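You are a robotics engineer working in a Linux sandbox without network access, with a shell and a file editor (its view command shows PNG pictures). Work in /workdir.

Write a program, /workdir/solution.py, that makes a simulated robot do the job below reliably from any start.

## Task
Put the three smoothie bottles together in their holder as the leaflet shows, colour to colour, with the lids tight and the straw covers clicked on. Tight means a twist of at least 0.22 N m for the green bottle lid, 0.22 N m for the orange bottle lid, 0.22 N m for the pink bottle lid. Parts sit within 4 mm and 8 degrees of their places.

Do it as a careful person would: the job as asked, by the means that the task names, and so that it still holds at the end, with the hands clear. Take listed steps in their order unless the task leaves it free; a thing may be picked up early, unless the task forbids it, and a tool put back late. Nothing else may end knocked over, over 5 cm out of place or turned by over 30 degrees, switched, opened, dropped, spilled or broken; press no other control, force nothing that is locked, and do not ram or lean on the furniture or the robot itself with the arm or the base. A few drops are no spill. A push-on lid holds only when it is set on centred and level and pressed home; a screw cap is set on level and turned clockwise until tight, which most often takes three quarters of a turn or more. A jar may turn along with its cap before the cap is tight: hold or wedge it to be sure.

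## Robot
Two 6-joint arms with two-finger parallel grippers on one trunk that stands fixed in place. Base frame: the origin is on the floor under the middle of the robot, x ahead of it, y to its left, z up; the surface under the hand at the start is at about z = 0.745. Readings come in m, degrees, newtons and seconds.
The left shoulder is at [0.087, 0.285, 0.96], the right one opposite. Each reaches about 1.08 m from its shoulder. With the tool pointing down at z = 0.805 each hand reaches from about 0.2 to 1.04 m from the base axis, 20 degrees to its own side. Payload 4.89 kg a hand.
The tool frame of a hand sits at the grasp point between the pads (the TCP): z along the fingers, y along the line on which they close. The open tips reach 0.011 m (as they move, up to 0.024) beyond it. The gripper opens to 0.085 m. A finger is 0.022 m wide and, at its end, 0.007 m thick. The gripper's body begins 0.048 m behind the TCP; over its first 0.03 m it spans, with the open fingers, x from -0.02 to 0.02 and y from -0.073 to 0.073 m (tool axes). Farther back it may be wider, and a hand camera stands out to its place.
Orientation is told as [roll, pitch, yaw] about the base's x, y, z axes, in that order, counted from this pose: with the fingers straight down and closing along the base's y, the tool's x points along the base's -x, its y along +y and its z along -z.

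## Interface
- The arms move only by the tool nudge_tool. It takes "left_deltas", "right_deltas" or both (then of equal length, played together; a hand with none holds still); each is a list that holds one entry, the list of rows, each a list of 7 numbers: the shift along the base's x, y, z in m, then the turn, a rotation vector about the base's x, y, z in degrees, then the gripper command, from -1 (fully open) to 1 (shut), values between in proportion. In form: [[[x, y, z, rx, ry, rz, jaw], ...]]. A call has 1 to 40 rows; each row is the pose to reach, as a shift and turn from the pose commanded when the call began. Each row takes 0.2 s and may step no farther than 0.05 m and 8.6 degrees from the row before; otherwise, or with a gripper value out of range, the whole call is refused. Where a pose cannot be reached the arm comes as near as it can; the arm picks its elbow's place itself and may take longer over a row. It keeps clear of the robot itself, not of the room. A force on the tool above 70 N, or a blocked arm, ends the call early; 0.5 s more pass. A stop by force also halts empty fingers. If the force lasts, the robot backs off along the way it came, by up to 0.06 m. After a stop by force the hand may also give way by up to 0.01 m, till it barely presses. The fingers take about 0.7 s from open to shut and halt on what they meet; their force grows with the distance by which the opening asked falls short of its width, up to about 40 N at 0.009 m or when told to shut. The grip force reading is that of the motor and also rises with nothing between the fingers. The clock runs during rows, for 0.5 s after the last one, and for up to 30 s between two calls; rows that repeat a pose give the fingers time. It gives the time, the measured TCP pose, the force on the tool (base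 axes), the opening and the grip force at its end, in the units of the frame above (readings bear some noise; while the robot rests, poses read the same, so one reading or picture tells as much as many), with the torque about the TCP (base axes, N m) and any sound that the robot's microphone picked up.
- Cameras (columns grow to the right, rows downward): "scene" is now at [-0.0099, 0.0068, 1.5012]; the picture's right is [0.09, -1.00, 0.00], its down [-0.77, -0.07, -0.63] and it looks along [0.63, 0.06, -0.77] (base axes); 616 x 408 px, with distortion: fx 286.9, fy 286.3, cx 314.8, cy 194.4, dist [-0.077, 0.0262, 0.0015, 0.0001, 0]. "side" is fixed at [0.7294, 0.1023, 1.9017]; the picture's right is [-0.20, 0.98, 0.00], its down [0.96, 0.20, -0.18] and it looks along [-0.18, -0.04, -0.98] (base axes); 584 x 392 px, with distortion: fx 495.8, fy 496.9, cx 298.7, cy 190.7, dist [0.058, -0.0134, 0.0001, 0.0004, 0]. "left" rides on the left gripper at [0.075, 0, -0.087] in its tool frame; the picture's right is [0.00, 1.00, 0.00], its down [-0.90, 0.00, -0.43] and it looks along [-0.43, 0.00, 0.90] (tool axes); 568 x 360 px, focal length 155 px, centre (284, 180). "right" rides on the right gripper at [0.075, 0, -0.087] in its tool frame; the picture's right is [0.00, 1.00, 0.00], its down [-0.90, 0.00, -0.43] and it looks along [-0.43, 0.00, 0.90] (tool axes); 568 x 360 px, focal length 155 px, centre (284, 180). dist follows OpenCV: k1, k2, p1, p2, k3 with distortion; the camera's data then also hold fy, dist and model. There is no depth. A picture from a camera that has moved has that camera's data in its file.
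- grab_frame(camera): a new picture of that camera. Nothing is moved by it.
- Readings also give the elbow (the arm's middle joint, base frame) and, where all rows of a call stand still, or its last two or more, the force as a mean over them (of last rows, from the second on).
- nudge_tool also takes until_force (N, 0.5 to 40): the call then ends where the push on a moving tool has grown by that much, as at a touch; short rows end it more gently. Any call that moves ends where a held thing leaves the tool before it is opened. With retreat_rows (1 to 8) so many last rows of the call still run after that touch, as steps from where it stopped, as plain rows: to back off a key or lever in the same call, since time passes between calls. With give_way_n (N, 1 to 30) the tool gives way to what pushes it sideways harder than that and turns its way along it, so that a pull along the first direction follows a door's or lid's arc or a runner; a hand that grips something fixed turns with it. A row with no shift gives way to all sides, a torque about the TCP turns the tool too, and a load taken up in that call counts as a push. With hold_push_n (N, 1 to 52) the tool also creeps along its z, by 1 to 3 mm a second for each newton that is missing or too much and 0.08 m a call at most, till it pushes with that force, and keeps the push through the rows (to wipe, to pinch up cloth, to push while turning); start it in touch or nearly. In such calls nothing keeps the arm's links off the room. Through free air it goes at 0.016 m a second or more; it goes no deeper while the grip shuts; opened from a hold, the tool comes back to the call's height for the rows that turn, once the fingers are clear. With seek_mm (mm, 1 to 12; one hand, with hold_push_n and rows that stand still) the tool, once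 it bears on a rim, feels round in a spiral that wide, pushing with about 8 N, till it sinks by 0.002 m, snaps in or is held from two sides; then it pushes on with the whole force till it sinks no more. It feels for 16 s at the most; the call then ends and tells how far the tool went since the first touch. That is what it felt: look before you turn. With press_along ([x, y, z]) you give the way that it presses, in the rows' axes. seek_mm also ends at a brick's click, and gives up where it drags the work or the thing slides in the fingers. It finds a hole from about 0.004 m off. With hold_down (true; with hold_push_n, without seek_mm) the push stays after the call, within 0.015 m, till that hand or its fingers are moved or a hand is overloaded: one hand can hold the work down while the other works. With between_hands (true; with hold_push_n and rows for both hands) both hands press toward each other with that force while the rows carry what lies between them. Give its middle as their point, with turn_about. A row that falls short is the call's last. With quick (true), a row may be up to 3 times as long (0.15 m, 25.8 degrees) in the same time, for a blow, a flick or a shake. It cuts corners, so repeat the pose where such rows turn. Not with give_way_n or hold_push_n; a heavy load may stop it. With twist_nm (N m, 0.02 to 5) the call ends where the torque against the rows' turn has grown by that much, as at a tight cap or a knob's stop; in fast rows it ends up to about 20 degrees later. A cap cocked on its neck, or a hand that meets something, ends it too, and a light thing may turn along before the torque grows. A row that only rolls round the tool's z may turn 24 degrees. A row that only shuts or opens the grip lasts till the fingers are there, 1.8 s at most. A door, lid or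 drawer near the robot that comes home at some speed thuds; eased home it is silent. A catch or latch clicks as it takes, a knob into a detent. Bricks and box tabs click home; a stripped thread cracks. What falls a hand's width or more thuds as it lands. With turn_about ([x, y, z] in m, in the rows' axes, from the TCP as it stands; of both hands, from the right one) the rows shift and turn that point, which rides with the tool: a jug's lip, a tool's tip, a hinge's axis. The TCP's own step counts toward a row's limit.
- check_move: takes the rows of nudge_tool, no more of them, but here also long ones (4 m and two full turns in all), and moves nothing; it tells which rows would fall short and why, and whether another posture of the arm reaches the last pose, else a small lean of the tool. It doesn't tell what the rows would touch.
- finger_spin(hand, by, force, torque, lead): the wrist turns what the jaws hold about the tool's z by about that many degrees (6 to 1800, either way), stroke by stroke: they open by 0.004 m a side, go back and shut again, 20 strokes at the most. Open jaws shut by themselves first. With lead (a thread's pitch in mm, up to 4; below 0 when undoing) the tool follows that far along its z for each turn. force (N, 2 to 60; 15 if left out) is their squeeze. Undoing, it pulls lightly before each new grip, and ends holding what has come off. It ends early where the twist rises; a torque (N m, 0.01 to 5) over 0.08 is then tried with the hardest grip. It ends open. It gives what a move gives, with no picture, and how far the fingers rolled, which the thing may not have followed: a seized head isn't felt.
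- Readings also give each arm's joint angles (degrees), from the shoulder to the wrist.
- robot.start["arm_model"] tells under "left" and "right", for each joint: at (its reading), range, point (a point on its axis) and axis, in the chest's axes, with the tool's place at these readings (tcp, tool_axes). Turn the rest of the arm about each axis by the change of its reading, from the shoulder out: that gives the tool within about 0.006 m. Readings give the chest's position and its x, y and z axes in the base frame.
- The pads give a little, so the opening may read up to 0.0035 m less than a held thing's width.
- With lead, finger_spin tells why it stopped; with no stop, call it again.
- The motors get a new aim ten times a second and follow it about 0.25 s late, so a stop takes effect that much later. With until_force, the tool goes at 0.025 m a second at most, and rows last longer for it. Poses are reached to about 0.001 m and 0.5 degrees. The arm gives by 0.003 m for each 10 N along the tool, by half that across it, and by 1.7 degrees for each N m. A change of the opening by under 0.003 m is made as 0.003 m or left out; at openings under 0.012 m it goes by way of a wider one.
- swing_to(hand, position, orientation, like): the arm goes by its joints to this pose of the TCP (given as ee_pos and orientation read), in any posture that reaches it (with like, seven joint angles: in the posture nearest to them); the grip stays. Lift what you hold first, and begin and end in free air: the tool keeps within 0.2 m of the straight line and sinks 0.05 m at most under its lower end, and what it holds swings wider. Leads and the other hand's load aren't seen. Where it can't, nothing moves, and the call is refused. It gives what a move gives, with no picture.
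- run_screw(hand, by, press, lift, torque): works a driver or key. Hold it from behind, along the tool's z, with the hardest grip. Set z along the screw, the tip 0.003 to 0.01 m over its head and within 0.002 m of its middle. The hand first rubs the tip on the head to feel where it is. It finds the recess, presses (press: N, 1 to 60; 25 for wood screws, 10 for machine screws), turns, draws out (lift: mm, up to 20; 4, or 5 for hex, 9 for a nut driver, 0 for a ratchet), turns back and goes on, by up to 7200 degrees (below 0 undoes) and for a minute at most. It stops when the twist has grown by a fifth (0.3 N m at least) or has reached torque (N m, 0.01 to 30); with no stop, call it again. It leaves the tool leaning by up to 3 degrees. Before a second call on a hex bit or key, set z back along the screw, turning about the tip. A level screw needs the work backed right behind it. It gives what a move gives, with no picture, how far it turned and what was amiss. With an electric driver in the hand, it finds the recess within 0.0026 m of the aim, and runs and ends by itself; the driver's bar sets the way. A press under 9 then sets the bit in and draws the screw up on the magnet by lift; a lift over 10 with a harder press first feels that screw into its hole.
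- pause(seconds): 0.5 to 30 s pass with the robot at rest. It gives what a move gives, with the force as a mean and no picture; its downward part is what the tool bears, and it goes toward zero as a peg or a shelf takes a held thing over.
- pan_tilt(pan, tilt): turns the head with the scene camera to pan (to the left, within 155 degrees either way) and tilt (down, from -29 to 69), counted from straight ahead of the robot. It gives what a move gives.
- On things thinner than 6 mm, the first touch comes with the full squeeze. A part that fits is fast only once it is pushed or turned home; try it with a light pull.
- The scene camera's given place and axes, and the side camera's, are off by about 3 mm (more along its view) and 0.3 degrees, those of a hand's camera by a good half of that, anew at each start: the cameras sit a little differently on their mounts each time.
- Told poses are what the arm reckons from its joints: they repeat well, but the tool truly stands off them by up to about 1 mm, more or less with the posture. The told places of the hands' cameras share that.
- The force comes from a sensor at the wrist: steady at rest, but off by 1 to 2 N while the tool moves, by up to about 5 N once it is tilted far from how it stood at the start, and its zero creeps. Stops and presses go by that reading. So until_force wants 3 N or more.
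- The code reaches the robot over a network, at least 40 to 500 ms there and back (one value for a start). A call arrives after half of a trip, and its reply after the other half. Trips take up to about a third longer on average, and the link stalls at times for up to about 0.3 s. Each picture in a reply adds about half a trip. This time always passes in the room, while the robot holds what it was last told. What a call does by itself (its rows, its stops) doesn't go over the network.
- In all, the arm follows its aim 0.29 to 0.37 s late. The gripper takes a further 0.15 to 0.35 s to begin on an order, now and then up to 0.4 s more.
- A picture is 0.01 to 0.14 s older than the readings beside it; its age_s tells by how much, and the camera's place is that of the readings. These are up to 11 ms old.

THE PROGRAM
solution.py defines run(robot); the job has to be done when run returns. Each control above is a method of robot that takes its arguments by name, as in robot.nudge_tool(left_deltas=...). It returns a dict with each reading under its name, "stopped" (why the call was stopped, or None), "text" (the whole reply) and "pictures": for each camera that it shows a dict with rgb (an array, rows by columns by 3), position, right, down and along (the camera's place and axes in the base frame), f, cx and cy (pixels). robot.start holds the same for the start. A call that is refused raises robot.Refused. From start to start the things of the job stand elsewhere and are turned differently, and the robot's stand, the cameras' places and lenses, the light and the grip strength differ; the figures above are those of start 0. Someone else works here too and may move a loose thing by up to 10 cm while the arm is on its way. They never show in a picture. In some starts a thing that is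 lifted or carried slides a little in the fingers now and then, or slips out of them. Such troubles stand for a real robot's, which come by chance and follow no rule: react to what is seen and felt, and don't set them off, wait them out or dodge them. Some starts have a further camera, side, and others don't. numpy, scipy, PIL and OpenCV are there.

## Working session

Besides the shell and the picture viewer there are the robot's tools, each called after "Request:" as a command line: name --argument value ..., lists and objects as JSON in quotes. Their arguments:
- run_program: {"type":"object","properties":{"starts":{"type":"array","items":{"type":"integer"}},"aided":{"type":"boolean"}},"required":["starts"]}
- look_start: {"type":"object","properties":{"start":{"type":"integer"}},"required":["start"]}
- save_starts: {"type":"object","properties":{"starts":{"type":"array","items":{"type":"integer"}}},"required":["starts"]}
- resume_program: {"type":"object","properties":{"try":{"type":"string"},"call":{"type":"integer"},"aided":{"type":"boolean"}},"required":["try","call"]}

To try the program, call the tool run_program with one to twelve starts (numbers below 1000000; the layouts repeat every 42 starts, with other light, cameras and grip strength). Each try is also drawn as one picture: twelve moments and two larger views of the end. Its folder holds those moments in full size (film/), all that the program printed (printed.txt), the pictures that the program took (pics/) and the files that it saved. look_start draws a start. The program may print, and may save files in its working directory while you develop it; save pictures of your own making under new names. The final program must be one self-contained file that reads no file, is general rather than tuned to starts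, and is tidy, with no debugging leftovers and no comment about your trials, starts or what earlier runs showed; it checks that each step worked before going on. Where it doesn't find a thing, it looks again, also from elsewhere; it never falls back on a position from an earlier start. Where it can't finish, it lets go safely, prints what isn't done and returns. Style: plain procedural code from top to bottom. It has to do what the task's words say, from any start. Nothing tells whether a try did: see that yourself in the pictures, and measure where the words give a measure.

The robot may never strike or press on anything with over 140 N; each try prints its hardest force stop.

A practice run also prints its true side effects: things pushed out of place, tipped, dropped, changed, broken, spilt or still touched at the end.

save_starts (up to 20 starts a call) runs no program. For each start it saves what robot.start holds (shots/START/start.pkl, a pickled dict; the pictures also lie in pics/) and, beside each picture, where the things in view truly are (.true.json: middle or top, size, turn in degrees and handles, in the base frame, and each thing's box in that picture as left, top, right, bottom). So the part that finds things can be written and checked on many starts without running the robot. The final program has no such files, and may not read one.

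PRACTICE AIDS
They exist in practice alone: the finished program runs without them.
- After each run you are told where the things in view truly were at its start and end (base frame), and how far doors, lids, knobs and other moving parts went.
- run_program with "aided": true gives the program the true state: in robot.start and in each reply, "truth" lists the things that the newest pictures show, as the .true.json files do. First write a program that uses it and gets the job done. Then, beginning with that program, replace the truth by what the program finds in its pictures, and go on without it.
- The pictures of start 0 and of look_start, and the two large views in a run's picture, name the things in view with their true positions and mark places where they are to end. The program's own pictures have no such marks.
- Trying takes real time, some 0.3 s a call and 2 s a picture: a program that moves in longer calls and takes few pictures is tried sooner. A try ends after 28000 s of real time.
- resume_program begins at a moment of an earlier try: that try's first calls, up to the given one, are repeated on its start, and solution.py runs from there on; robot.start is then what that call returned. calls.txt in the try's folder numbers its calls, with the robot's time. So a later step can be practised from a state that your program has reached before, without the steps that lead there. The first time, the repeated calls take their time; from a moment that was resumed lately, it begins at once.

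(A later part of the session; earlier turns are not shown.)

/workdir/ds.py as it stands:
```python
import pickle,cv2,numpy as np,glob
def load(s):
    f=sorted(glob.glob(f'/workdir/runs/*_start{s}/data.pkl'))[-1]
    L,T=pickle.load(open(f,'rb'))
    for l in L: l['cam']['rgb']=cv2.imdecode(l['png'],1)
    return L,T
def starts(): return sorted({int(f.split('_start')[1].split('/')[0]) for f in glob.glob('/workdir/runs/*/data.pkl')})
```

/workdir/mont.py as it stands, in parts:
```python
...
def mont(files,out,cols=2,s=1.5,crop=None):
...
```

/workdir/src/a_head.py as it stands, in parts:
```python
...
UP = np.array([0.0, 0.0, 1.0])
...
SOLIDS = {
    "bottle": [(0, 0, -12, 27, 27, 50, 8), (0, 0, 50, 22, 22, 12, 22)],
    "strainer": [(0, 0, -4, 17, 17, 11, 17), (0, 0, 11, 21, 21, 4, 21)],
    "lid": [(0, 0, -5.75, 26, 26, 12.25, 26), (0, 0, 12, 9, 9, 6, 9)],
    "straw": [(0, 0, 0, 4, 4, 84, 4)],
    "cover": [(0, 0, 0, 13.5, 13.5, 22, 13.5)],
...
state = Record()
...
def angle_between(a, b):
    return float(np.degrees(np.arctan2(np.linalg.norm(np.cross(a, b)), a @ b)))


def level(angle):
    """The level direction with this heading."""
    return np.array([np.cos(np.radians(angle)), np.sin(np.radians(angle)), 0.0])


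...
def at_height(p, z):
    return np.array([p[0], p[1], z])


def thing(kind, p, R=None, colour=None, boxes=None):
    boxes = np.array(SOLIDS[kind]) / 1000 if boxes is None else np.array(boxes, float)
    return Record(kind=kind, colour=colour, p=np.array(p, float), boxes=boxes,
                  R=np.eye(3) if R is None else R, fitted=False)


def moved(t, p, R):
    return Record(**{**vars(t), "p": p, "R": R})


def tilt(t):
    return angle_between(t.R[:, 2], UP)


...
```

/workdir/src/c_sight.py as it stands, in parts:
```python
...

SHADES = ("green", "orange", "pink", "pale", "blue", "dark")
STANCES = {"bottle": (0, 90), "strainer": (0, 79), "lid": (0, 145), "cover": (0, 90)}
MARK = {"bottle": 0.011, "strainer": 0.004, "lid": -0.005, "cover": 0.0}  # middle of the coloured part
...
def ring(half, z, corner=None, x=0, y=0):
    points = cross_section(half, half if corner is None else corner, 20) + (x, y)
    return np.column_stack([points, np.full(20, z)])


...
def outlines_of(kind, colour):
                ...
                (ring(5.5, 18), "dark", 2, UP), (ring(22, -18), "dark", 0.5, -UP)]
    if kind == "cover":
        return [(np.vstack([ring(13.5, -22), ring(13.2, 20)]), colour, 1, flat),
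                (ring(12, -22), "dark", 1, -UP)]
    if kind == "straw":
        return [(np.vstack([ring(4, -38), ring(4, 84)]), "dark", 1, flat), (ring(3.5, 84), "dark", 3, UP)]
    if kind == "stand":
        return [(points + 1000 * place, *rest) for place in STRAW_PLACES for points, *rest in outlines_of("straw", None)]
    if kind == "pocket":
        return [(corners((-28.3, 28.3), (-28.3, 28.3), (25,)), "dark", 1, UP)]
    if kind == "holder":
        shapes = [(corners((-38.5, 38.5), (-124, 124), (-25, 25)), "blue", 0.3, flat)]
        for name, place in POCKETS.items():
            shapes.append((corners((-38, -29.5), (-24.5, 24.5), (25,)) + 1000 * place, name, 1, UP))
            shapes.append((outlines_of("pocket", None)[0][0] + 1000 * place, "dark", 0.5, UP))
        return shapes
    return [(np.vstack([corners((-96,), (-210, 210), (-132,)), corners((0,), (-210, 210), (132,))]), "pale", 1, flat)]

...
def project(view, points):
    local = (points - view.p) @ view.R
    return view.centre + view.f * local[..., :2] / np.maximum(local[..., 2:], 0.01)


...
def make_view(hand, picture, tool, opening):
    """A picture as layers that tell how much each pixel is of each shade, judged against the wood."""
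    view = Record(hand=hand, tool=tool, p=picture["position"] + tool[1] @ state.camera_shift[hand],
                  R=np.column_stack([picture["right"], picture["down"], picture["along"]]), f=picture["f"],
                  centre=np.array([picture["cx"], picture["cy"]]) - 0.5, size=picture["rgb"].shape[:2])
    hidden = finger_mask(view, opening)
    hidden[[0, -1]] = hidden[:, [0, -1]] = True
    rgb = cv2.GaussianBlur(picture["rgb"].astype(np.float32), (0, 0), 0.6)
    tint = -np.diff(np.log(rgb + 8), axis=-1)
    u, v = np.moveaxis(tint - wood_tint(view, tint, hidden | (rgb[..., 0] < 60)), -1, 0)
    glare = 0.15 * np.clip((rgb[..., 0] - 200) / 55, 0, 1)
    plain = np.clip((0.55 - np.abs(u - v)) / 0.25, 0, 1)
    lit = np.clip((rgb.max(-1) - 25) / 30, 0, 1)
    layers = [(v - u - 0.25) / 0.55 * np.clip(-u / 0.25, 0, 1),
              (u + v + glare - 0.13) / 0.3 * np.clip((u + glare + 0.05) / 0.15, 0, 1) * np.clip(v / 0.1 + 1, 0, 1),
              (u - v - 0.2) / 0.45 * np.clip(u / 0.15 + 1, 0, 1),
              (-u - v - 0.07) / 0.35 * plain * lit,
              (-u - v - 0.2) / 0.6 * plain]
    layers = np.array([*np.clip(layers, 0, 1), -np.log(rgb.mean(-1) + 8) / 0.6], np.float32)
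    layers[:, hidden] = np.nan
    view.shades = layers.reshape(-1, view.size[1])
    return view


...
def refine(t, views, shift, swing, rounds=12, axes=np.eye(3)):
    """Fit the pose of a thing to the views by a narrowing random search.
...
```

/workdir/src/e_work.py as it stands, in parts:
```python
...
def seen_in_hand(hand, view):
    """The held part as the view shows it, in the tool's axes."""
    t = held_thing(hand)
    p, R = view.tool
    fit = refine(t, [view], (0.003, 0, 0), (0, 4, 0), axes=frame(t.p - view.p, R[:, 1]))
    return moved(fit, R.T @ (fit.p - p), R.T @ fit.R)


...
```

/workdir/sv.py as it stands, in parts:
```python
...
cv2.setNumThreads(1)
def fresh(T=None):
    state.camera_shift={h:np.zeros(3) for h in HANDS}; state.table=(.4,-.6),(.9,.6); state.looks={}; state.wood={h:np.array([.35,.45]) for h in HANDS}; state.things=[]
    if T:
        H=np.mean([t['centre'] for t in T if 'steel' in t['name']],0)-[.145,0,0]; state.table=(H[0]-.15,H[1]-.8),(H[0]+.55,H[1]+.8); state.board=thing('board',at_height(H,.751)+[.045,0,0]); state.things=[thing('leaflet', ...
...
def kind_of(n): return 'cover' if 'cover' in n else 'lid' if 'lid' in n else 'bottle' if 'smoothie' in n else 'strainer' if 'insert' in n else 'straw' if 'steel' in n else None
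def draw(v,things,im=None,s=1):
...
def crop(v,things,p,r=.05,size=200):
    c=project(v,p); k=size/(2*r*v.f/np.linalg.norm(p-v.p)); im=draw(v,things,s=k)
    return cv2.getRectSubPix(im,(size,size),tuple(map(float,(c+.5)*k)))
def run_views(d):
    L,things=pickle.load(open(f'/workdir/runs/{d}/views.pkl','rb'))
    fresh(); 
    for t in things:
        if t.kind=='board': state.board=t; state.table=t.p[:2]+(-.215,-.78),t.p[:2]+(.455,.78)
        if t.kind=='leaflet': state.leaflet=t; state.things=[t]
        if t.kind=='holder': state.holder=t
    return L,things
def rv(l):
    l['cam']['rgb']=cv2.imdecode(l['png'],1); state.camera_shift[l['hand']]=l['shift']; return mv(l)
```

```bash
cd /workdir && cut -c1-220 runs/011_start0/log.txt | grep -v " miss" | grep -v text | tail -n 60; echo; cut -c1-220 runs/011_start3/log.txt | grep -v " miss" | grep -v text| tail -n 40
```

```text
 188  363.3 gripped strainer 0.042 39.5 [0.4, -0.5, 1.5]
 192  368.6 in hand strainer 2.3 7.0 0.36
 192  368.6 SETBACK strainer orange the strainer has slid in the fingers None
 194  378.3 set down -0.3
 205  404.1 studied strainer orange right [ 0.6888 -0.1578  0.772 ] 0 0.55
 207  406.4 before grasp strainer [-1.7  0.8  0. ] 0.53 lean 0 0.058
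 210  412.5 gripped strainer 0.042 39.2 [-0.6, 0.2, 0.8]
 214  418.1 in hand strainer 0.5 0.7 0.49
 214  418.1 aim strainer [0.5595 0.0204 0.824 ] 0.28 [-0.7 -0.6  0. ] 0.0
 216  420.0 in hand strainer 0.4 3.7 0.42
 218  425.3 lowered strainer True 2.4 [0.0, 0.6, 0.6]
 222  429.7 seated strainer [-0.8 -2.2  0. ] 5.1 0.4
 231  452.7 studied strainer pink left [0.7997 0.3399 0.7645] 80 0.48
 233  458.2 before grasp strainer [-1.2 -0.6  0. ] 0.51 lean 30 0.058
 236  464.1 gripped strainer 0.0412 39.2 [-0.4, 0.3, 1.0]
 240  473.4 set down 0.9
 250  492.9 studied strainer pink left [0.7288 0.343  0.772 ] 0 0.59
 252  495.1 before grasp strainer [-0.7 -0.1  0. ] 0.62 lean 0 0.058
 255  501.2 gripped strainer 0.042 39.6 [0.2, 0.1, 0.8]
 259  508.2 in hand strainer 0.8 4.4 0.38
 259  508.2 aim strainer [ 0.5577 -0.0645  0.824 ] 0.23 [-3.1 -0.5  0. ] 0.0
 261  511.2 in hand strainer 1.2 6.8 0.25
 261  511.2 SETBACK strainer pink the strainer has slid in the fingers None
 263  520.9 set down -0.3
 274  546.1 studied strainer pink right [ 0.6888 -0.1578  0.772 ] 0 0.56
 276  548.3 before grasp strainer [-1.5  0.   0. ] 0.51 lean 0 0.058
 279  554.6 gripped strainer 0.0424 39.5 [-1.2, 0.3, -0.1]
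 283  560.1 in hand strainer 1.2 7.1 0.37
 283  560.1 SETBACK strainer pink the strainer has slid in the fingers None
 285  569.8 set down 0.0
 295  591.0 studied strainer pink right [ 0.6899 -0.1579  0.772 ] 0 0.55
 297  593.1 before grasp strainer [-1.2 -0.2  0. ] 0.52 lean 0 0.058
 300  599.4 gripped strainer 0.042 39.8 [0.0, 0.8, 0.1]
 304  604.9 in hand strainer 0.8 7.1 0.37
 304  604.9 SETBACK strainer pink the strainer has slid in the fingers None
 306  614.4 set down -0.1
 316  635.5 studied strainer pink right [ 0.6895 -0.1583  0.772 ] 0 0.55
 318  637.6 before grasp strainer [-1.3 -0.3  0. ] 0.51 lean 0 0.058
 321  643.7 gripped strainer 0.0412 38.7 [-1.0, 0.4, 0.3]
 325  649.2 in hand strainer 1.1 7.3 0.38
 325  649.2 SETBACK strainer pink the strainer has slid in the fingers None
 327  658.8 set down -0.1
 337  680.0 studied strainer pink right [ 0.6899 -0.1583  0.772 ] 0 0.55
 339  682.0 before grasp strainer [-1.4 -0.1  0. ] 0.51 lean 0 0.058
 342  688.1 gripped strainer 0.0416 39.8 [-0.6, 0.3, 0.9]
 346  693.6 in hand strainer 0.9 7.0 0.37
 346  693.6 SETBACK strainer pink the strainer has slid in the fingers None
 348  703.4 set down -0.0
 358  724.5 studied strainer pink right [ 0.69   -0.1582  0.772 ] 0 0.55
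 360  726.6 before grasp strainer [-1.2 -0.1  0. ] 0.51 lean 0 0.058
 363  732.7 gripped strainer 0.042 39.9 [-0.5, 0.1, -0.3]
 367  738.4 in hand strainer 1.6 7.0 0.37
 367  738.4 SETBACK strainer pink the strainer has slid in the fingers None
 369  748.0 set down 0.1
 379  769.3 studied strainer pink right [ 0.6893 -0.1583  0.772 ] 0 0.56
 381  771.4 before grasp strainer [-1.2 -0.   0. ] 0.51 lean 0 0.058
 384  777.5 gripped strainer 0.0424 40.3 [-0.6, 0.7, 0.8]
 388  783.0 in hand strainer 1.2 6.6 0.37
 388  783.0 SETBACK strainer pink the strainer has slid in the fingers None
 390  792.6 set down -0.2

  88  187.4 studied bottle pink left [0.5954 0.5717 0.7724] 90 0.46
  90  190.3 before grasp bottle [1.3 2.9 0. ] 0.36 lean 30 0.07
  93  197.4 gripped bottle 0.0545 27.3 [0.7, 0.5, -0.3]
  97  208.3 set down 1.5
 107  229.0 studied bottle pink left [0.595  0.5679 0.807 ] 0 0.49
 109  233.6 before grasp bottle [-0.2  0.8  0. ] 0.5 lean 0 0.07
 112  240.8 gripped bottle 0.0545 27.4 [0.0, 0.1, 0.5]
 116  249.4 in hand bottle 0.3 0.6 0.4
 116  249.4 aim bottle [ 0.409  -0.0147  0.782 ] 0.74 [-2.7  0.6  0. ] -0.7
 118  251.7 in hand bottle 0.5 0.0 0.38
 120  258.3 lowered bottle True -0.1 [-0.2, -0.3, 0.5]
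 124  263.4 seated bottle [-0.3  0.   0. ] 0.1 0.44
 132  280.5 studied strainer green left [0.3997 0.3624 0.772 ] 0 0.61
 134  283.0 before grasp strainer [ 1.  -0.1  0. ] 0.66 lean 0 0.058
 137  289.6 gripped strainer 0.0416 28.0 [0.3, -0.2, 0.7]
 141  293.9 in hand strainer 0.8 1.4 0.52
 141  293.9 aim strainer [0.4101 0.1567 0.824 ] 0.32 [0.8 1.9 0. ] 0.0
 143  297.1 in hand strainer 0.8 1.8 0.36
 145  302.8 lowered strainer True 2.4 [-0.1, -0.4, 0.7]
 149  307.5 seated strainer [-1.2 -0.8  0. ] 4.8 0.42
 157  323.8 studied strainer orange left [0.4822 0.4788 0.7643] 80 0.49
 159  326.8 before grasp strainer [ 0.8 -0.6  0. ] 0.52 lean 30 0.058
 162  333.4 gripped strainer 0.0416 27.6 [0.8, 0.9, -1.4]
 166  344.5 set down 0.4
 176  364.5 studied strainer orange left [0.4761 0.4874 0.76  ] 0 0.6
 178  366.9 before grasp strainer [0.7 0.7 0. ] 0.66 lean 0 0.058
 181  373.5 gripped strainer 0.0422 27.8 [0.0, -0.1, 0.4]
 185  380.9 in hand strainer 0.3 1.9 0.47
 185  380.9 aim strainer [0.4088 0.0712 0.824 ] 0.33 [-0.1  0.8  0. ] 0.0
 187  384.1 in hand strainer 0.8 2.0 0.25
 191  392.7 lowered strainer True 2.3 [-0.1, 0.4, 0.9]
 195  397.6 seated strainer [-0.1 -0.3  0. ] 4.5 0.42
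 204  420.8 SETBACK strainer pink the strainer is not where it was None
 222  454.0 SETBACK strainer pink the holder is not to be seen None
 240  486.2 SETBACK strainer pink the holder is not to be seen None
 258  518.5 SETBACK strainer pink the holder is not to be seen None
 276  550.6 SETBACK strainer pink the holder is not to be seen None
 294  582.8 SETBACK strainer pink the holder is not to be seen None
 312  614.9 SETBACK strainer pink the holder is not to be seen None
 330  646.8 SETBACK strainer pink the holder is not to be seen None
```

```bash
cd /workdir
cat > t7.py <<'E'
# t7.py run call0 call1 : montage of views with truth
from sv import *
import sys
from mont import mont
L,things=run_views(sys.argv[1]); a,b=map(int,sys.argv[2:4]); key=sys.argv[4] if len(sys.argv)>4 else None
ims=[]
for l in L:
    if a<=l['call']<=b:
        v=rv(l); im=v.rgb[:,:,::-1].copy()
        if l['load'] is not None:
            t=l['load']; p,R=l['pose']; im=draw(v,[moved(t,p+R@t.p,R@t.R)])
        cv2.putText(im,f"{l['call']} {l['tag'][-2]}",(5,15),0,.5,(255,255,255),1); ims.append(im)
        if key and l['truth']:
            p,R=l['pose']
            print(l['call'],l['tag'][-2],[(np.round(t['centre'],3).tolist(),t['tilt'],(R.T@(t['centre']-p)*1000).round(0).tolist() if l['load'] is not None else '') for t in l['truth'] if key in t['name']])
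mont(ims,'v/a.png',3,.85)
E
cat mont.py; python t7.py 011_start5 247 278 "green bottle lid"; grep -n "^ *2[5-6][0-9] " runs/011_start5/log.txt | cut -c1-200
```

```text
import cv2,sys,pickle,numpy as np
def load(f):
    if f.endswith('pkl'):
        r=pickle.load(open(f,'rb'))[0]; return list(r['pictures'].values())[0]['rgb'][:,:,::-1].copy()
    return cv2.imread(f)
def mont(files,out,cols=2,s=1.5,crop=None):
    ims=[]
    for f in files:
        im=load(f) if isinstance(f,str) else f
        if crop: im=im[crop[1]:crop[3],crop[0]:crop[2]]
        im=cv2.resize(im,None,fx=s,fy=s,interpolation=cv2.INTER_CUBIC)
        if isinstance(f,str): cv2.putText(im,f.split('/')[-1][:-4],(5,18),0,.6,(0,255,255),2)
        ims.append(im)
    H=max(i.shape[0] for i in ims); W=max(i.shape[1] for i in ims)
    ims=[cv2.copyMakeBorder(i,0,H-i.shape[0],0,W-i.shape[1],0) for i in ims]
    while len(ims)%cols: ims.append(np.zeros_like(ims[0]))
    cv2.imwrite(out,np.vstack([np.hstack(ims[i:i+cols]) for i in range(0,len(ims),cols)]))
if __name__=='__main__':
    mont(sys.argv[4:],sys.argv[1],int(sys.argv[2]),float(sys.argv[3]))
247 take [([0.453, -0.403, 0.775], 0, '')]
251 take [([0.453, -0.403, 0.775], 0, [0.0, -0.0, 8.0])]
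255 aim [([0.384, 0.058, 0.933], 0, [-0.0, 1.0, 4.0])]
262 views_round [([0.392, 0.173, 0.775], 0, '')]
264 views_round [([0.392, 0.173, 0.775], 0, '')]
266 views_round [([0.392, 0.173, 0.775], 0, '')]
268 views_round [([0.392, 0.173, 0.775], 0, '')]
272 views_round [([0.392, 0.173, 0.775], 0, '')]
274 views_round [([0.392, 0.173, 0.775], 0, '')]
276 views_round [([0.392, 0.173, 0.775], 0, '')]
278 views_round [([0.392, 0.173, 0.775], 0, '')]
75: 250  460.1 gripped lid 0.0512 43.7 [-0.5, -0.3, 0.3]
76: 255  473.4 in hand lid 3.8 4.4 0.77
77: 255  473.4 SETBACK lid green the lid has slid in the fingers None
78: 257  481.5 set down -4.3
79: 268  504.9 studied lid green left [0.3957 0.1752 0.7762] 33 0.48
```

View /workdir/v/a.png

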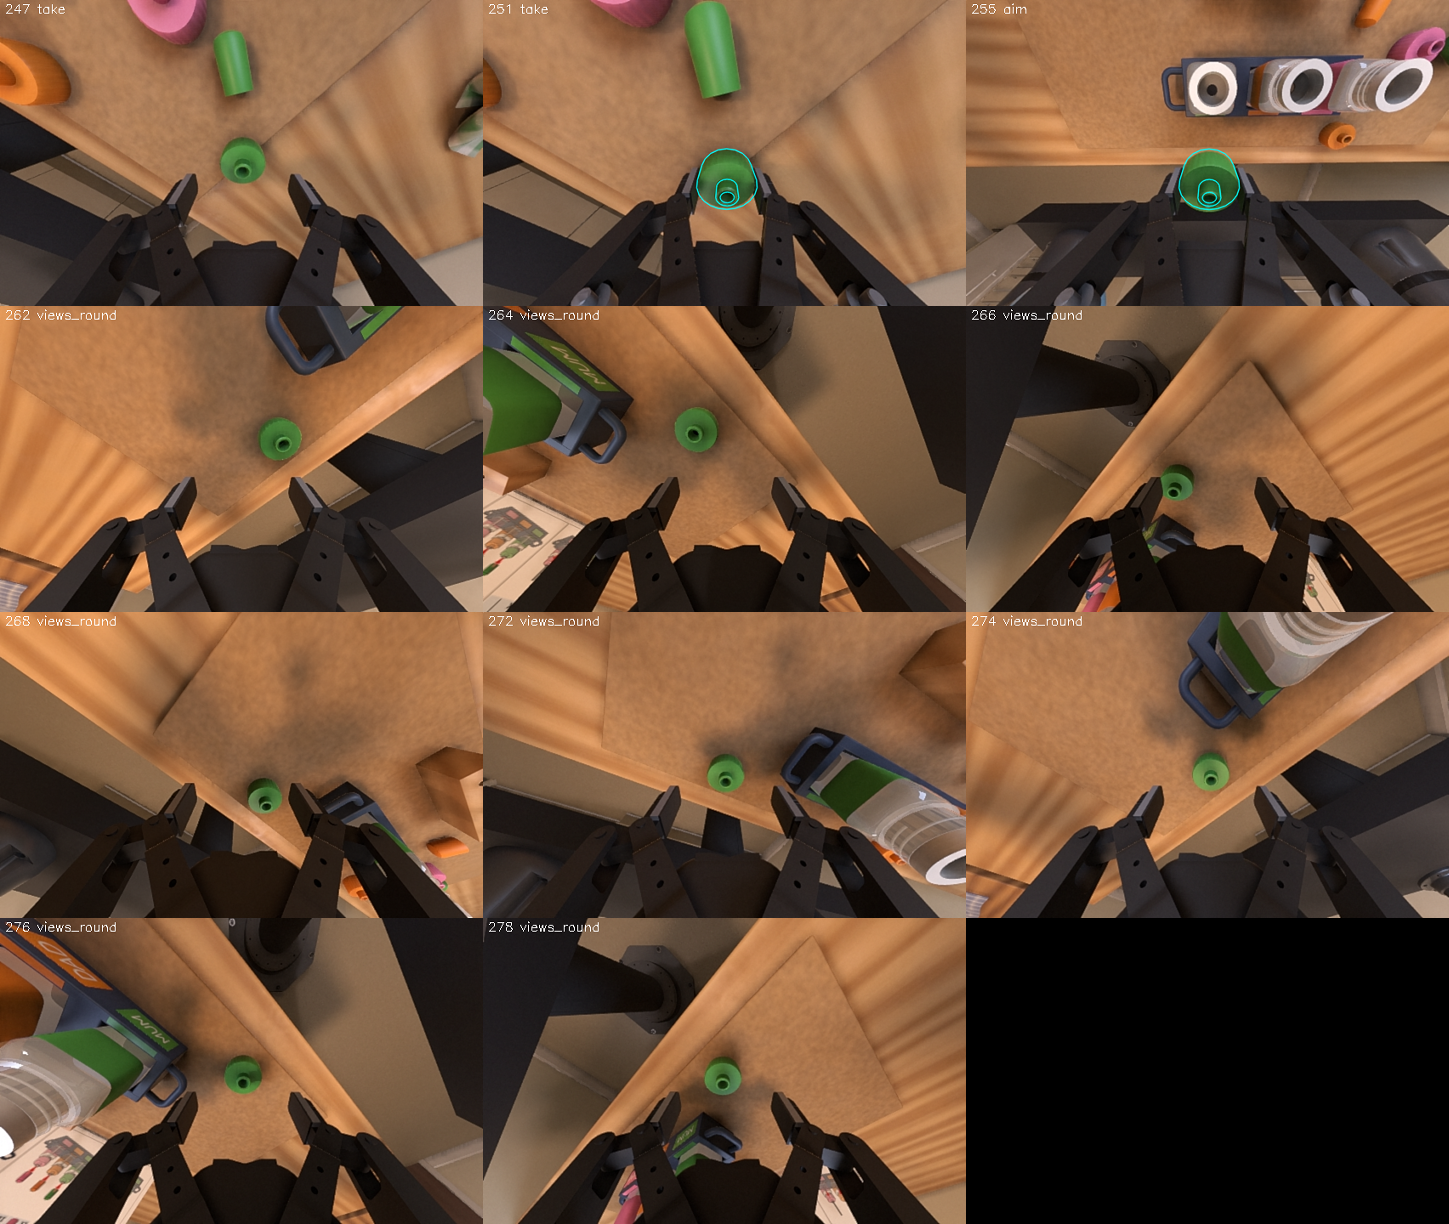

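```bash
cd /workdir && python t7.py 011_start3 195 212 "insert"; python -c "
from sv import *
L,T=run_views('011_start3')
for t in T: print(t.kind,t.colour,t.p.round(3),round(tilt(t)),round(getattr(t,'share',0),2))"
```

```text
195 check_seated [([0.411, 0.156, 0.879], 0, ''), ([0.41, 0.071, 0.879], 0, ''), ([0.6, 0.305, 0.772], 0, '')]
198 views_round [([0.411, 0.156, 0.879], 0, ''), ([0.41, 0.071, 0.879], 0, ''), ([0.6, 0.305, 0.772], 0, '')]
200 views_round [([0.411, 0.156, 0.879], 0, ''), ([0.41, 0.071, 0.879], 0, ''), ([0.6, 0.305, 0.772], 0, '')]
202 views_round [([0.411, 0.156, 0.879], 0, ''), ([0.41, 0.071, 0.879], 0, ''), ([0.6, 0.305, 0.772], 0, '')]
204 views_round [([0.411, 0.156, 0.879], 0, ''), ([0.41, 0.071, 0.879], 0, ''), ([0.6, 0.305, 0.772], 0, '')]
207 look_from_above [([0.411, 0.156, 0.879], 0, ''), ([0.41, 0.071, 0.879], 0, ''), ([0.6, 0.305, 0.772], 0, '')]
209 look_from_above [([0.411, 0.156, 0.879], 0, ''), ([0.41, 0.071, 0.879], 0, ''), ([0.6, 0.305, 0.772], 0, '')]
211 look_from_above [([0.411, 0.156, 0.879], 0, ''), ([0.41, 0.071, 0.879], 0, ''), ([0.6, 0.305, 0.772], 0, '')]
mount None [0.02 0.   0.78] 0 0
holder None [0.41  0.07  0.782] 0 0.7
board None [0.458 0.069 0.751] 0 0
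wall None [ 0.413 -0.811  1.   ] 0 0
wall None [1.113 0.069 1.   ] 0 0
leaflet None [0.74  0.174 0.878] 0 0.28
stand None [0.556 0.069 0.78 ] 0 0.66
straw None [0.556 0.124 0.841] 0 0
straw None [0.556 0.069 0.841] 0 0
straw None [0.556 0.014 0.841] 0 0
lid green [ 0.466 -0.233  0.775] 0 0.8
lid orange [0.285 0.027 0.771] 23 0.74
lid pink [ 0.608 -0.267  0.775] 0 0.76
cover green [ 0.486 -0.302  0.771] 90 0.85
cover orange [ 0.531 -0.052  0.771] 92 0.66
cover pink [ 0.66  -0.175  0.759] 90 0.82
bottle green [0.409 0.155 0.824] 0 0.43
bottle orange [0.409 0.07  0.824] 0 0.47
bottle pink [ 0.409 -0.015  0.824] 0 0.49
strainer None [0.41  0.157 0.879] 0 0.61
strainer None [0.409 0.071 0.879] 0 0.6
```

View /workdir/v/a.png

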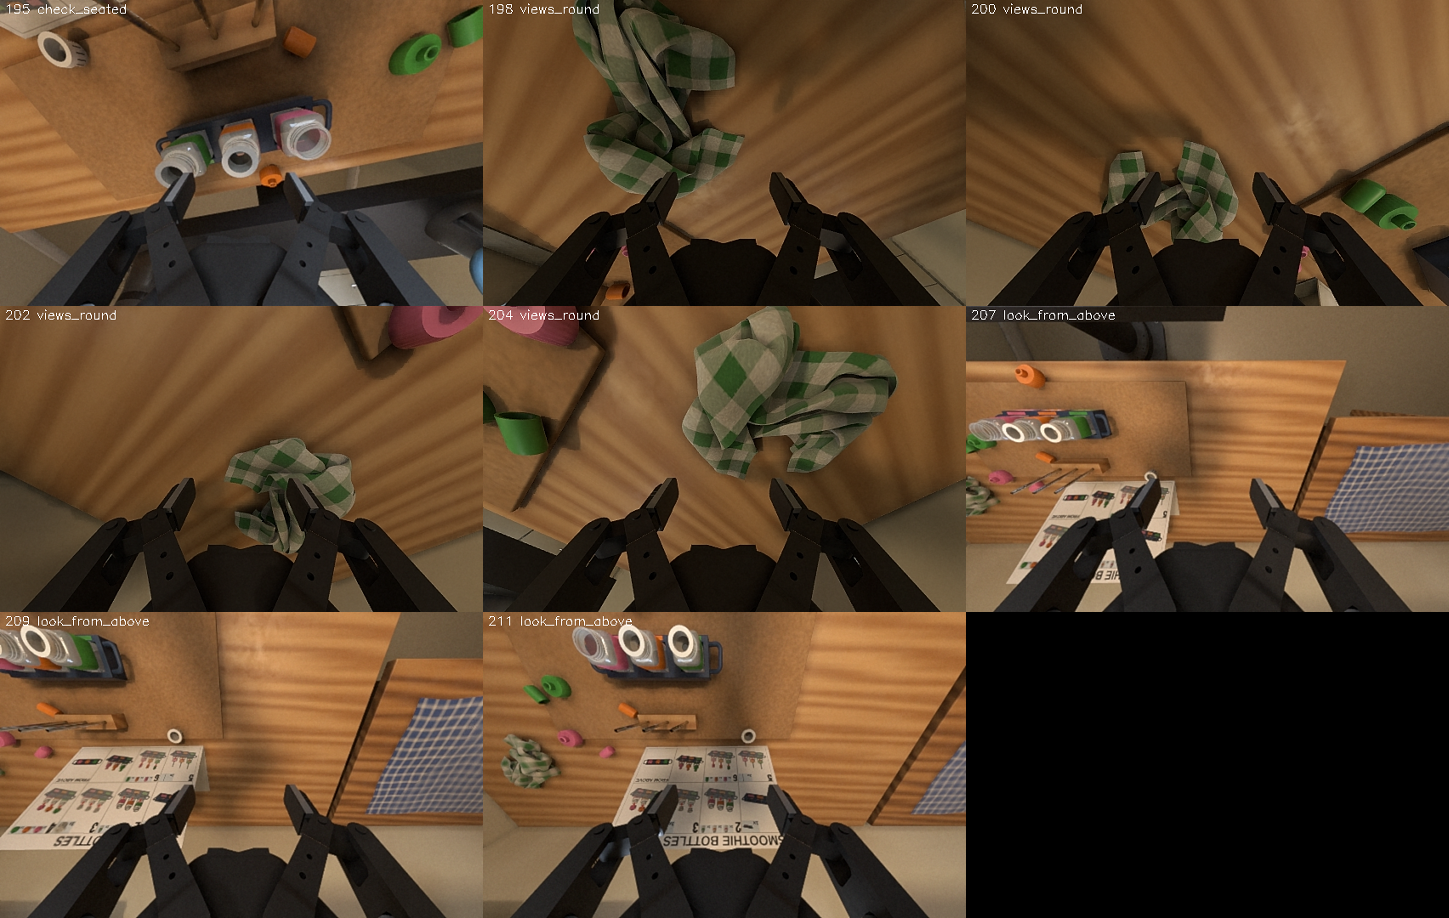

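```bash
cd /workdir && cat > t8.py <<'E'
# crops of the aim marks and in-hand parts
from sv import *
import sys
from mont import mont
ims=[]
for d in sys.argv[1:]:
  L,things=run_views(d); seen={}
  for l in L:
    if l['tag'][-2]=='aim' and l['load'].kind!='bottle' and seen.get(l['load'].kind,0)<2:
        seen[l['load'].kind]=seen.get(l['load'].kind,0)+1
        v=rv(l); p=at_height(v.p,.89); ims.append(crop(v,[],p,.045,220))
        t=l['load']; q,R=l['pose']; ims.append(crop(v,[],q+R@t.p,.045,220))
mont(ims,'v/a.png',8,.85)
E
python t8.py 011_start0 011_start3 011_start5
```

```text
(no output)
```

View /workdir/v/a.png

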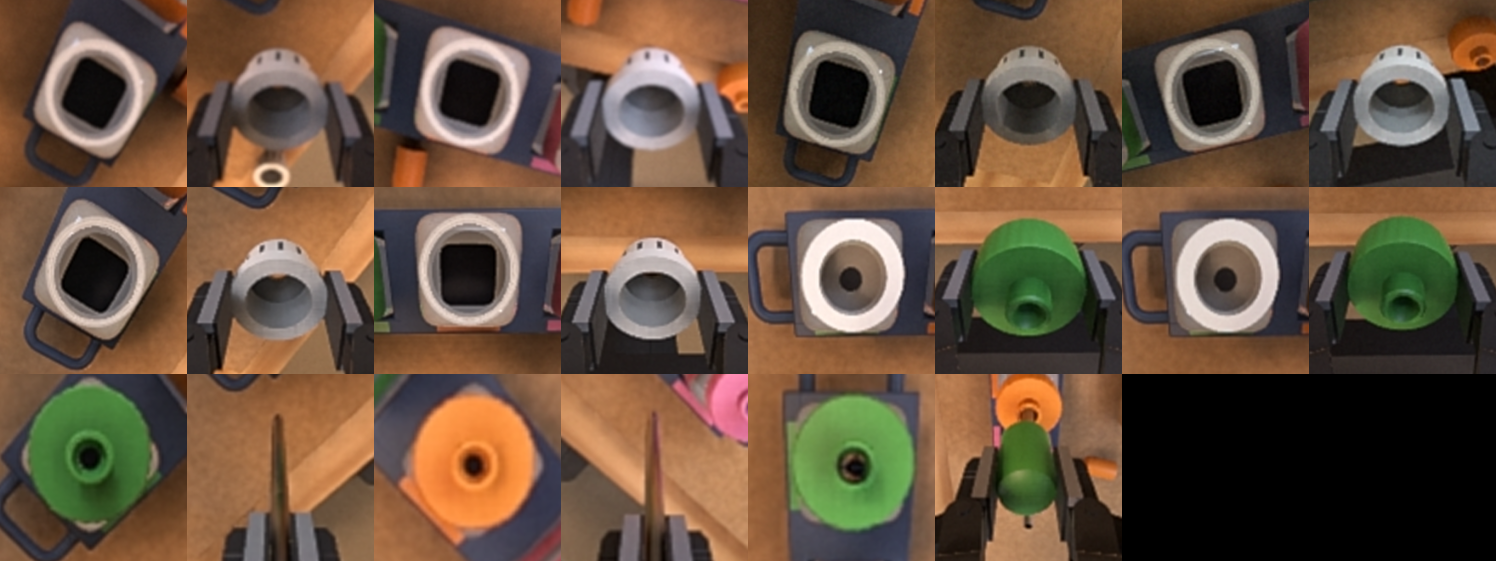

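```bash
cd /workdir && cp -r src src_011 && python - <<'E'
import re
s=open('src/c_sight.py').read()
s=s.replace('SHADES = ("green", "orange", "pink", "pale", "blue", "dark")','SHADES = ("green", "orange", "pink", "pale", "blue", "dark", "light")')
s=s.replace('''    layers = np.array([*np.clip(layers, 0, 1), -np.log(rgb.mean(-1) + 8) / 0.6], np.float32)
''','''    light = np.log(rgb.mean(-1) + 8) / 0.6
    layers = np.array([*np.clip(layers, 0, 1), -light, light], np.float32)
''')
s=s.replace('''    if kind == "pocket":
''','''    if kind == "neck":
        return [(ring(21, 62), "light", 1, UP), (ring(17.5, 62), "dark", 1, UP)]
    if kind == "flange":
        return [(ring(21, 15), "light", 1, UP), (ring(14, 15), "dark", 1, UP)]
    if kind == "pocket":
''')
open('src/c_sight.py','w').write(s)
E
cat > t9.py <<'E'
# marks benchmark
from sv import *
import sys
SOLIDS['neck']=SOLIDS['bottle']; SOLIDS['flange']=SOLIDS['strainer']
for d in ('011_start0','011_start3','011_start5'):
  L,things=run_views(d)
  for l in L:
    if l['tag'][-2]=='aim' and l['load'].kind in('strainer','lid'):
        v=rv(l); k='neck' if l['load'].kind=='strainer' else 'flange'
        b=min([t for t in l['truth'] if 'smoothie' in t['name']],key=lambda t:np.linalg.norm((t['centre']-v.p)[:2]))
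        p=at_height(b['centre'],.824 if k=='neck' else .879); o=[]
        for kk in (k,'bottle' if k=='neck' else 'strainer'):
            f=refine(thing(kk,p+(.002,-.002,0)),[v],(.003,.003,0),0); o+=[kk,((f.p-p)*1000).round(1)[:2],round(f.share,2)]
        f=refine(thing('flange' if k=='neck' else 'neck',at_height(p,.879 if k=='neck' else .824)),[v],(.003,.003,0),0)
        print(d,l['hand'],*o,'other',round(f.share,2))
E
python t9.py
```

```text
Traceback (most recent call last):
  File "/workdir/t9.py", line 13, in <module>
    f=refine(thing(kk,p+(.002,-.002,0)),[v],(.003,.003,0),0); o+=[kk,((f.p-p)*1000).round(1)[:2],round(f.share,2)]
  File "c_sight", line 189, in refine
  File "c_sight", line 153, in match
  File "c_sight", line 63, in looks
ValueError: tuple.index(x): x not in tuple
```

```bash
cd /workdir && sed -i "s/^def fresh/def fresh/" sv.py && python - <<'E'
s=open('t9.py').read()
s=s.replace("f=refine(thing(kk,p+(.002,-.002,0)),","f=refine(thing(kk,p+(.002,-.002,0),colour=b['name'].split()[0]),")
open('t9.py','w').write(s)
E
python t9.py
```

```text
011_start0 left neck [-0.9  1.7] 0.44 bottle [-0.8  3.5] 0.22 other 0.74
011_start0 left neck [-0.4 -0.2] 0.42 bottle [-1.1  0.6] 0.22 other 0.73
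011_start0 right neck [-0.4 -0.2] 0.39 bottle [-0.5 -0.4] 0.28 other 0.66
011_start0 left neck [-0.5 -0.3] 0.43 bottle [-2.6  0.7] 0.24 other 0.72
011_start0 right neck [-0.3  0.7] 0.39 bottle [-1.4  0.1] 0.22 other 0.69
011_start0 right neck [-0.7  0.6] 0.4 bottle [-3.3 -0.1] 0.21 other 0.72
011_start0 right neck [1.2 0.3] 0.4 bottle [-0.7 -0.9] 0.22 other 0.73
011_start0 right neck [-0.9  0.6] 0.39 bottle [-3.5 -0.1] 0.21 other 0.73
011_start0 right neck [-0.7  0.2] 0.4 bottle [-3.1 -0.6] 0.22 other 0.72
011_start0 right neck [-0.8 -0.1] 0.4 bottle [-2.9  0.1] 0.22 other 0.72
011_start3 left neck [-0.5  0.6] 0.55 bottle [0.  1.6] 0.32 other 0.78
011_start3 left neck [-0.8  0.7] 0.56 bottle [-1.3  1.1] 0.34 other 0.78
011_start5 left neck [-1.2 -0.5] 0.39 bottle [-1.9  1.6] 0.27 other 0.71
011_start5 left neck [0.6 0.1] 0.36 bottle [-1.8  1.4] 0.24 other 0.7
011_start5 left neck [-0.9 -0.3] 0.42 bottle [-0.5  0.2] 0.3 other 0.62
011_start5 left neck [-0.3  0.4] 0.4 bottle [-0.7  0.4] 0.31 other 0.63
011_start5 right flange [-0.7 -1.6] 0.85 strainer [-0.7 -1.7] 0.23 other 0.38
011_start5 right flange [-0.9 -1.5] 0.86 strainer [-1.  -1.7] 0.23 other 0.38
011_start5 right flange [-1.   0.4] 0.78 strainer [-2.3  0.5] 0.29 other 0.38
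011_start5 right flange [0.4 0.7] 0.82 strainer [-1.1  1. ] 0.26 other 0.38
```

```bash
cd /workdir && cat > t10.py <<'E'
from sv import *
SOLIDS['neck']=SOLIDS['bottle']; SOLIDS['flange']=SOLIDS['strainer']
rs=np.arange(0,28,1.)
print(' '*14,' '.join('%3d'%r for r in rs))
for d in ('011_start0','011_start3','011_start5'):
  L,things=run_views(d); n={}
  for l in L:
    if l['tag'][-2]=='aim' and l['load'].kind in('strainer','lid'):
        v=rv(l); k='neck' if l['load'].kind=='strainer' else 'flange'; n[k]=n.get(k,0)+1
        if n[k]>2: continue
        b=min([t for t in l['truth'] if 'smoothie' in t['name']],key=lambda t:np.linalg.norm((t['centre']-v.p)[:2]))
        p=at_height(b['centre'],.824 if k=='neck' else .879)
        f=refine(thing(k,p),[v],(.003,.003,0),0); top=at_height(f.p,.886 if k=='neck' else .894)
        P=top+rs[:,None,None]/1000*np.array([level(a) for a in range(0,360,5)])
        q=project(v,P).astype(np.float32); g=cv2.remap(v.rgb.mean(-1).astype(np.float32),q[...,0],q[...,1],cv2.INTER_LINEAR)
        print('%-7s %.3f '%(k,v.p[2]),' '.join('%3d'%x for x in g.mean(1)))
E
python t10.py
```

```text
                 0   1   2   3   4   5   6   7   8   9  10  11  12  13  14  15  16  17  18  19  20  21  22  23  24  25  26  27
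neck    1.016   11  12  12  12  12  11  11  11  11  10  13  24  38  52  71  92 111 133 161 192 204 192 164 130 105  88  77  66
neck    1.017   14  13  13  13  13  13  13  13  13  12  15  27  41  55  75  97 119 143 175 207 220 208 180 147 120 103  91  80
neck    1.017    7   6   7   7   7   8   7   7   7   6   6  15  28  38  52  67  87 105 135 167 169 151 119  90  75  66  59  52
neck    1.017    7   8   9   9   8   8   8   8   8   7   7  10  21  40  57  70  94 111 142 171 176 157 121  93  77  69  62  54
neck    1.017   14  13  13  14  14  14  14  14  14  13  12  17  34  42  60  79 101 116 149 172 194 184 158 130 104  88  80  73
neck    1.017   15  14  14  16  16  17  18  18  17  16  19  27  35  49  64  82 100 118 153 176 194 187 165 137 114 102  92  81
flange  1.025   33  33  32  35  57  81  97  99  97  95  93  91  94 108 159 229 239 237 237 237 239 206 132  97  89  85  79  76
flange  1.025   27  28  27  30  51  71  86  88  86  85  83  81  85  97 144 208 216 214 214 214 216 190 117  87  80  76  70  68
```

```bash
cd /workdir && python - <<'E'
s=open('src/c_sight.py').read()
s=s.replace('''[(ring(21, 62), "light", 1, UP), (ring(17.5, 62), "dark", 1, UP)]''','''[(ring(22.4, 62), "light", 1, UP), (ring(17.7, 62), "dark", 1, UP)]''')
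s=s.replace('''[(ring(21, 15), "light", 1, UP), (ring(14, 15), "dark", 1, UP)]''','''[(ring(21.4, 15), "light", 1, UP), (ring(14.2, 15), "dark", 1, UP), (ring(5.3, -14), "dark", 6, UP)]''')
open('src/c_sight.py','w').write(s)
E
python t9.py | cut -c1-200 | awk 'NR%2==0'
cat > t11.py <<'E'
# in-hand benchmark: noise of the fit in tool axes against the truth
from sv import *
import sys
exec(open('/workdir/src/d_look.py').read()); exec(open('/workdir/src/e_work.py').read())
for d in sys.argv[2:]:
  L,things=run_views(d); first=None
  for l in L:
    t=l['load']
    if t is None or t.kind not in sys.argv[1]: continue
    v=rv(l); p,R=l['pose']; state.load={l['hand']:t}; tool_pose=lambda h:(p,R)
    f=seen_in_hand(l['hand'],v)
    tr=min([o for o in l['truth'] if kind_of(o['name'])==t.kind] or [None],key=lambda o:np.linalg.norm(o['centre']-p) if o else 0)
    q=R.T@(tr['centre']-p) if tr else np.zeros(3)
    if l['tag'][-2]=='take': first=f,q; print(); print(d[4:],l['call'],t.kind,end=': '); continue
    print('%.1f/%.0f/%.2f%s'%(np.linalg.norm(f.p-first[0].p+MARK[t.kind]*(f.R[:,2]-first[0].R[:,2]))*1000,angle_between(f.R[:,2],first[0].R[:,2]),f.share,' TRUE%s'%((q-first[1])*1000).round() if np.linalg.norm(q-first[1])>.002 else ''),end='  ')
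E
python t11.py strainer 011_start0 011_start3 011_start5
```

```text
011_start0 left neck [0.2 0.4] 0.63 bottle [-1.1  0.6] 0.22 other 0.43
011_start0 left neck [0.  0.5] 0.64 bottle [-2.6  0.7] 0.24 other 0.4
011_start0 right neck [ 0.2 -0.1] 0.63 bottle [-3.3 -0.1] 0.21 other 0.43
011_start0 right neck [-0.1 -0.2] 0.63 bottle [-3.5 -0.1] 0.21 other 0.43
011_start0 right neck [-0.1 -0.3] 0.63 bottle [-2.9  0.1] 0.22 other 0.42
011_start3 left neck [-1.2  0.3] 0.71 bottle [-1.3  1.1] 0.34 other 0.44
011_start5 left neck [-0.5  0.4] 0.61 bottle [-1.8  1.4] 0.24 other 0.43
011_start5 left neck [0.2 0.2] 0.62 bottle [-0.7  0.4] 0.31 other 0.42
011_start5 right flange [-1.2 -1.3] 0.96 strainer [-1.  -1.7] 0.23 other 0.43
011_start5 right flange [0.1 0.6] 0.92 strainer [-1.1  1. ] 0.26 other 0.4

start0 164 strainer: 0.4/2/0.41  0.2/2/0.38  
start0 189 strainer: 2.3/7/0.36  
start0 211 strainer: 0.5/1/0.49  0.4/4/0.42  
start0 237 strainer: 
start0 256 strainer: 0.8/4/0.38  1.2/7/0.25  
start0 280 strainer: 1.2/7/0.37  
start0 301 strainer: 0.8/7/0.37  
start0 322 strainer: 1.1/7/0.38  
start0 343 strainer: 0.9/7/0.37  
start0 364 strainer: 1.6/7/0.37  
start0 385 strainer: 1.2/7/0.37  
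start3 138 strainer: 0.8/1/0.52  0.8/2/0.36  
start3 163 strainer: 
start3 182 strainer: 0.3/2/0.47  0.8/2/0.25  
start5 124 strainer: 0.2/3/0.48  0.0/0/0.41  
start5 149 strainer: 1.4/1/0.39  0.4/8/0.36  
start5 172 strainer: 0.3/2/0.45  0.1/1/0.38  
start5 206 strainer: 
start5 225 strainer: 0.5/2/0.28  0.6/1/0.25  
```

```bash
cd /workdir && cat > t12.py <<'E'
# strainer model variants: in-hand noise
from sv import *
exec(open('/workdir/src/d_look.py').read()); exec(open('/workdir/src/e_work.py').read())
D=[]
for d in ('011_start0','011_start3','011_start5'):
  L,things=run_views(d)
  D+=[(l,rv(l)) for l in L if l['load'] is not None and l['load'].kind=='strainer']
flat=np.zeros(3); old=outlines_of
F=np.vstack([ring(21, 7), ring(21, 15)]); B=np.vstack([ring(17, -15), ring(17, 7)]); A=np.vstack([ring(17, -15), ring(21, 7)])
V={'old':[(F,'pale',1,flat),(B,'pale',.7,flat),(ring(14,15),'dark',.7,UP)],
'dark2':[(F,'pale',1,flat),(B,'pale',.7,flat),(ring(14.2,15),'dark',2,UP)],
'top':[(F,'pale',.7,flat),(B,'pale',.7,flat),(ring(14.2,15),'dark',1.5,UP),(ring(21.4,15),'light',.7,UP)],
'both':[(F,'pale',.7,flat),(F,'light',.5,flat),(B,'pale',.5,flat),(B,'light',.3,flat),(ring(14.2,15),'dark',1.5,UP)],
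'nob':[(F,'pale',1,flat),(ring(14.2,15),'dark',1.5,UP)],
}
for name,m in V.items():
    outlines_of=lambda k,c:m; state.looks={}; E=[]
    for l,v in D:
        t=l['load']; state.load={l['hand']:t}; tool_pose=lambda h:l['pose']; f=seen_in_hand(l['hand'],v)
        if l['tag'][-2]=='take': first=f; continue
        E.append((np.linalg.norm(f.p-first.p+.011*(f.R[:,2]-first.R[:,2]))*1000,angle_between(f.R[:,2],first.R[:,2]),f.share,angle_between(f.R[:,2],t.R[:,2])))
    print(name,np.mean(E,0).round(2),np.max(E,0).round(2))
E
python t12.py
```

```text
old [0.68 3.78 0.38 2.58] [1.7  8.39 0.52 9.51]
dark2 [0.68 3.78 0.38 2.58] [1.7  8.39 0.52 9.51]
top [0.68 3.78 0.38 2.58] [1.7  8.39 0.52 9.51]
both [0.68 3.78 0.38 2.58] [1.7  8.39 0.52 9.51]
nob [0.68 3.78 0.38 2.58] [1.7  8.39 0.52 9.51]
```

```bash
cd /workdir && sed -i "s/^from sv import \*/exec(open('\/workdir\/sv.py').read())/" t12.py && python t12.py
```

```text
old [0.68 3.78 0.38 2.58] [1.7  8.39 0.52 9.51]
dark2 [0.47 2.99 0.5  1.82] [0.96 6.29 0.63 3.37]
top [0.49 2.67 0.43 1.85] [1.05 4.8  0.58 7.96]
both [0.41 2.38 0.45 1.21] [0.99 4.12 0.54 2.43]
nob [0.42 2.85 0.56 1.91] [0.91 5.88 0.73 6.81]
```

```bash
cd /workdir && cat t2.py | head -40; cat ds.py; cat t3.py
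```

```text
from sv import *; from mont import mont; import sys
ims=[]
for s in map(int,sys.argv[1:]):
    L,T=load(s); fresh(T); rng=np.random.default_rng(s)
    for tag in dict.fromkeys(l['tag'] for l in L if ' ' in l['tag']):
        ll=[l for l in L if l['tag']==tag]; V=[mv(l) for l in ll]
        c,k,x,y=tag.split(); 
        tt=[t for t in ll[-1]['truth'] if kind_of(t['name'])==k and (k=='strainer' or c in t['name'])]
        if not tt: continue
        t=min(tt,key=lambda t:np.hypot(t['centre'][0]-float(x),t['centre'][1]-float(y)))
        t0=time.time(); f=find_near(k,None if k=='strainer' else c,np.array(t['centre'])+rng.normal(size=3)*.004,V,.006)
        print(s,c[:6].ljust(6),k.ljust(8),len(V),((f.p-t['centre'])*1000).round(1),'tilt %.0f/%d'%(tilt(f),t['tilt']),'yaw %.0f'%((heading(f.R[:,0])-t['yaw']+45)%90-45) if k=='bottle' and t['tilt']==0 else '','share %.2f %.1fs'%(f.share,time.time()-t0))
        ims+=[crop(v,[f],f.p,.075 if k=='bottle' else .04,130) for v in (V*4)[:3]]
mont(ims,'v/a.jpg',12,1.0)
import pickle,cv2,numpy as np,glob
def load(s):
    f=sorted(glob.glob(f'/workdir/runs/*_start{s}/data.pkl'))[-1]
    L,T=pickle.load(open(f,'rb'))
    for l in L: l['cam']['rgb']=cv2.imdecode(l['png'],1)
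    return L,T
def starts(): return sorted({int(f.split('_start')[1].split('/')[0]) for f in glob.glob('/workdir/runs/*/data.pkl')})
from sv import *; from mont import mont; import sys
ims=[]
for s in map(int,sys.argv[1:]):
    L,T=load(s); fresh(); t0=time.time()
    V=[mv(L[2])]
    h=find_flat(thing('holder',(.55,0,.782)),V,(.22,.3,0),10); H=fresh(T)
    lf=state.things; state.things=[]
    V=[mv(l) for l in L[:8]]
    h2=refine(h,V,(.003,.003,0),(0,0,1))
    l=find_flat(thing('leaflet',h.p*(1,1,0)+(.35,0,.8775)),V,(.08,.2,0),10)
    print(s,'holder',((h.p-H)*1000).round(1),'%.2f'%h.share,((h2.p-H)*1000).round(1),'leaflet',((l.p-lf[0].p)*1000).round(),'%.1f %.2f'%(heading(l.R[:,0])-heading(lf[0].R[:,0]),l.share),'%.1fs'%(time.time()-t0))
    state.holder=h2; state.leaflet=l; state.things=[l]; V=[mv(l) for l in L[:8]]
    for hand in HANDS:
        W=[mv(l) for l in L if l['tag']=='holder' and l['hand']==hand]
        j=refine(h2,W,(.002,.002,.002),(0,0,.5),16)
        F=[refine(j,[v],.002,(0,0,.4),16) for v in W]
        A=np.vstack([np.hstack([np.eye(3)[:,:2],-v.tool[1]]) for v in W]); b=np.concatenate([f.p-H for f in F]); w=np.tile([1,1,.5],len(W))
        x=np.linalg.lstsq(A*w[:,None],b*w,rcond=None)[0]
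        print('  ',hand,'joint',((j.p-H)*1000).round(1),'%.2f %.2f'%(heading(j.R[:,0]),j.share),'lsq',(x*1000).round(1),'res',((A@x-b)*1000).round(1).tolist())
    for k in ('bottle','lid','cover','strainer'):
        for c in (COLOURS if k!='strainer' else [None]):
            t0=time.time(); C=candidates(k,c,V)
            tt=[t for t in T if kind_of(t['name'])==k and (not c or c in t['name'])]
            out=[]
            for f in C[:4 if c else 7]:
                t=min(tt,key=lambda t:np.linalg.norm(f.p-t['centre'])); e=np.linalg.norm(f.p-t['centre'])*1000
                out.append('%.2f/%d'%(f.share,f.merit)+('[%.0fmm %+.0f]'%(e,tilt(f)-t['tilt']) if e<25 else ''))
            print('  ',k,c,*out,'%.1fs'%(time.time()-t0))
```

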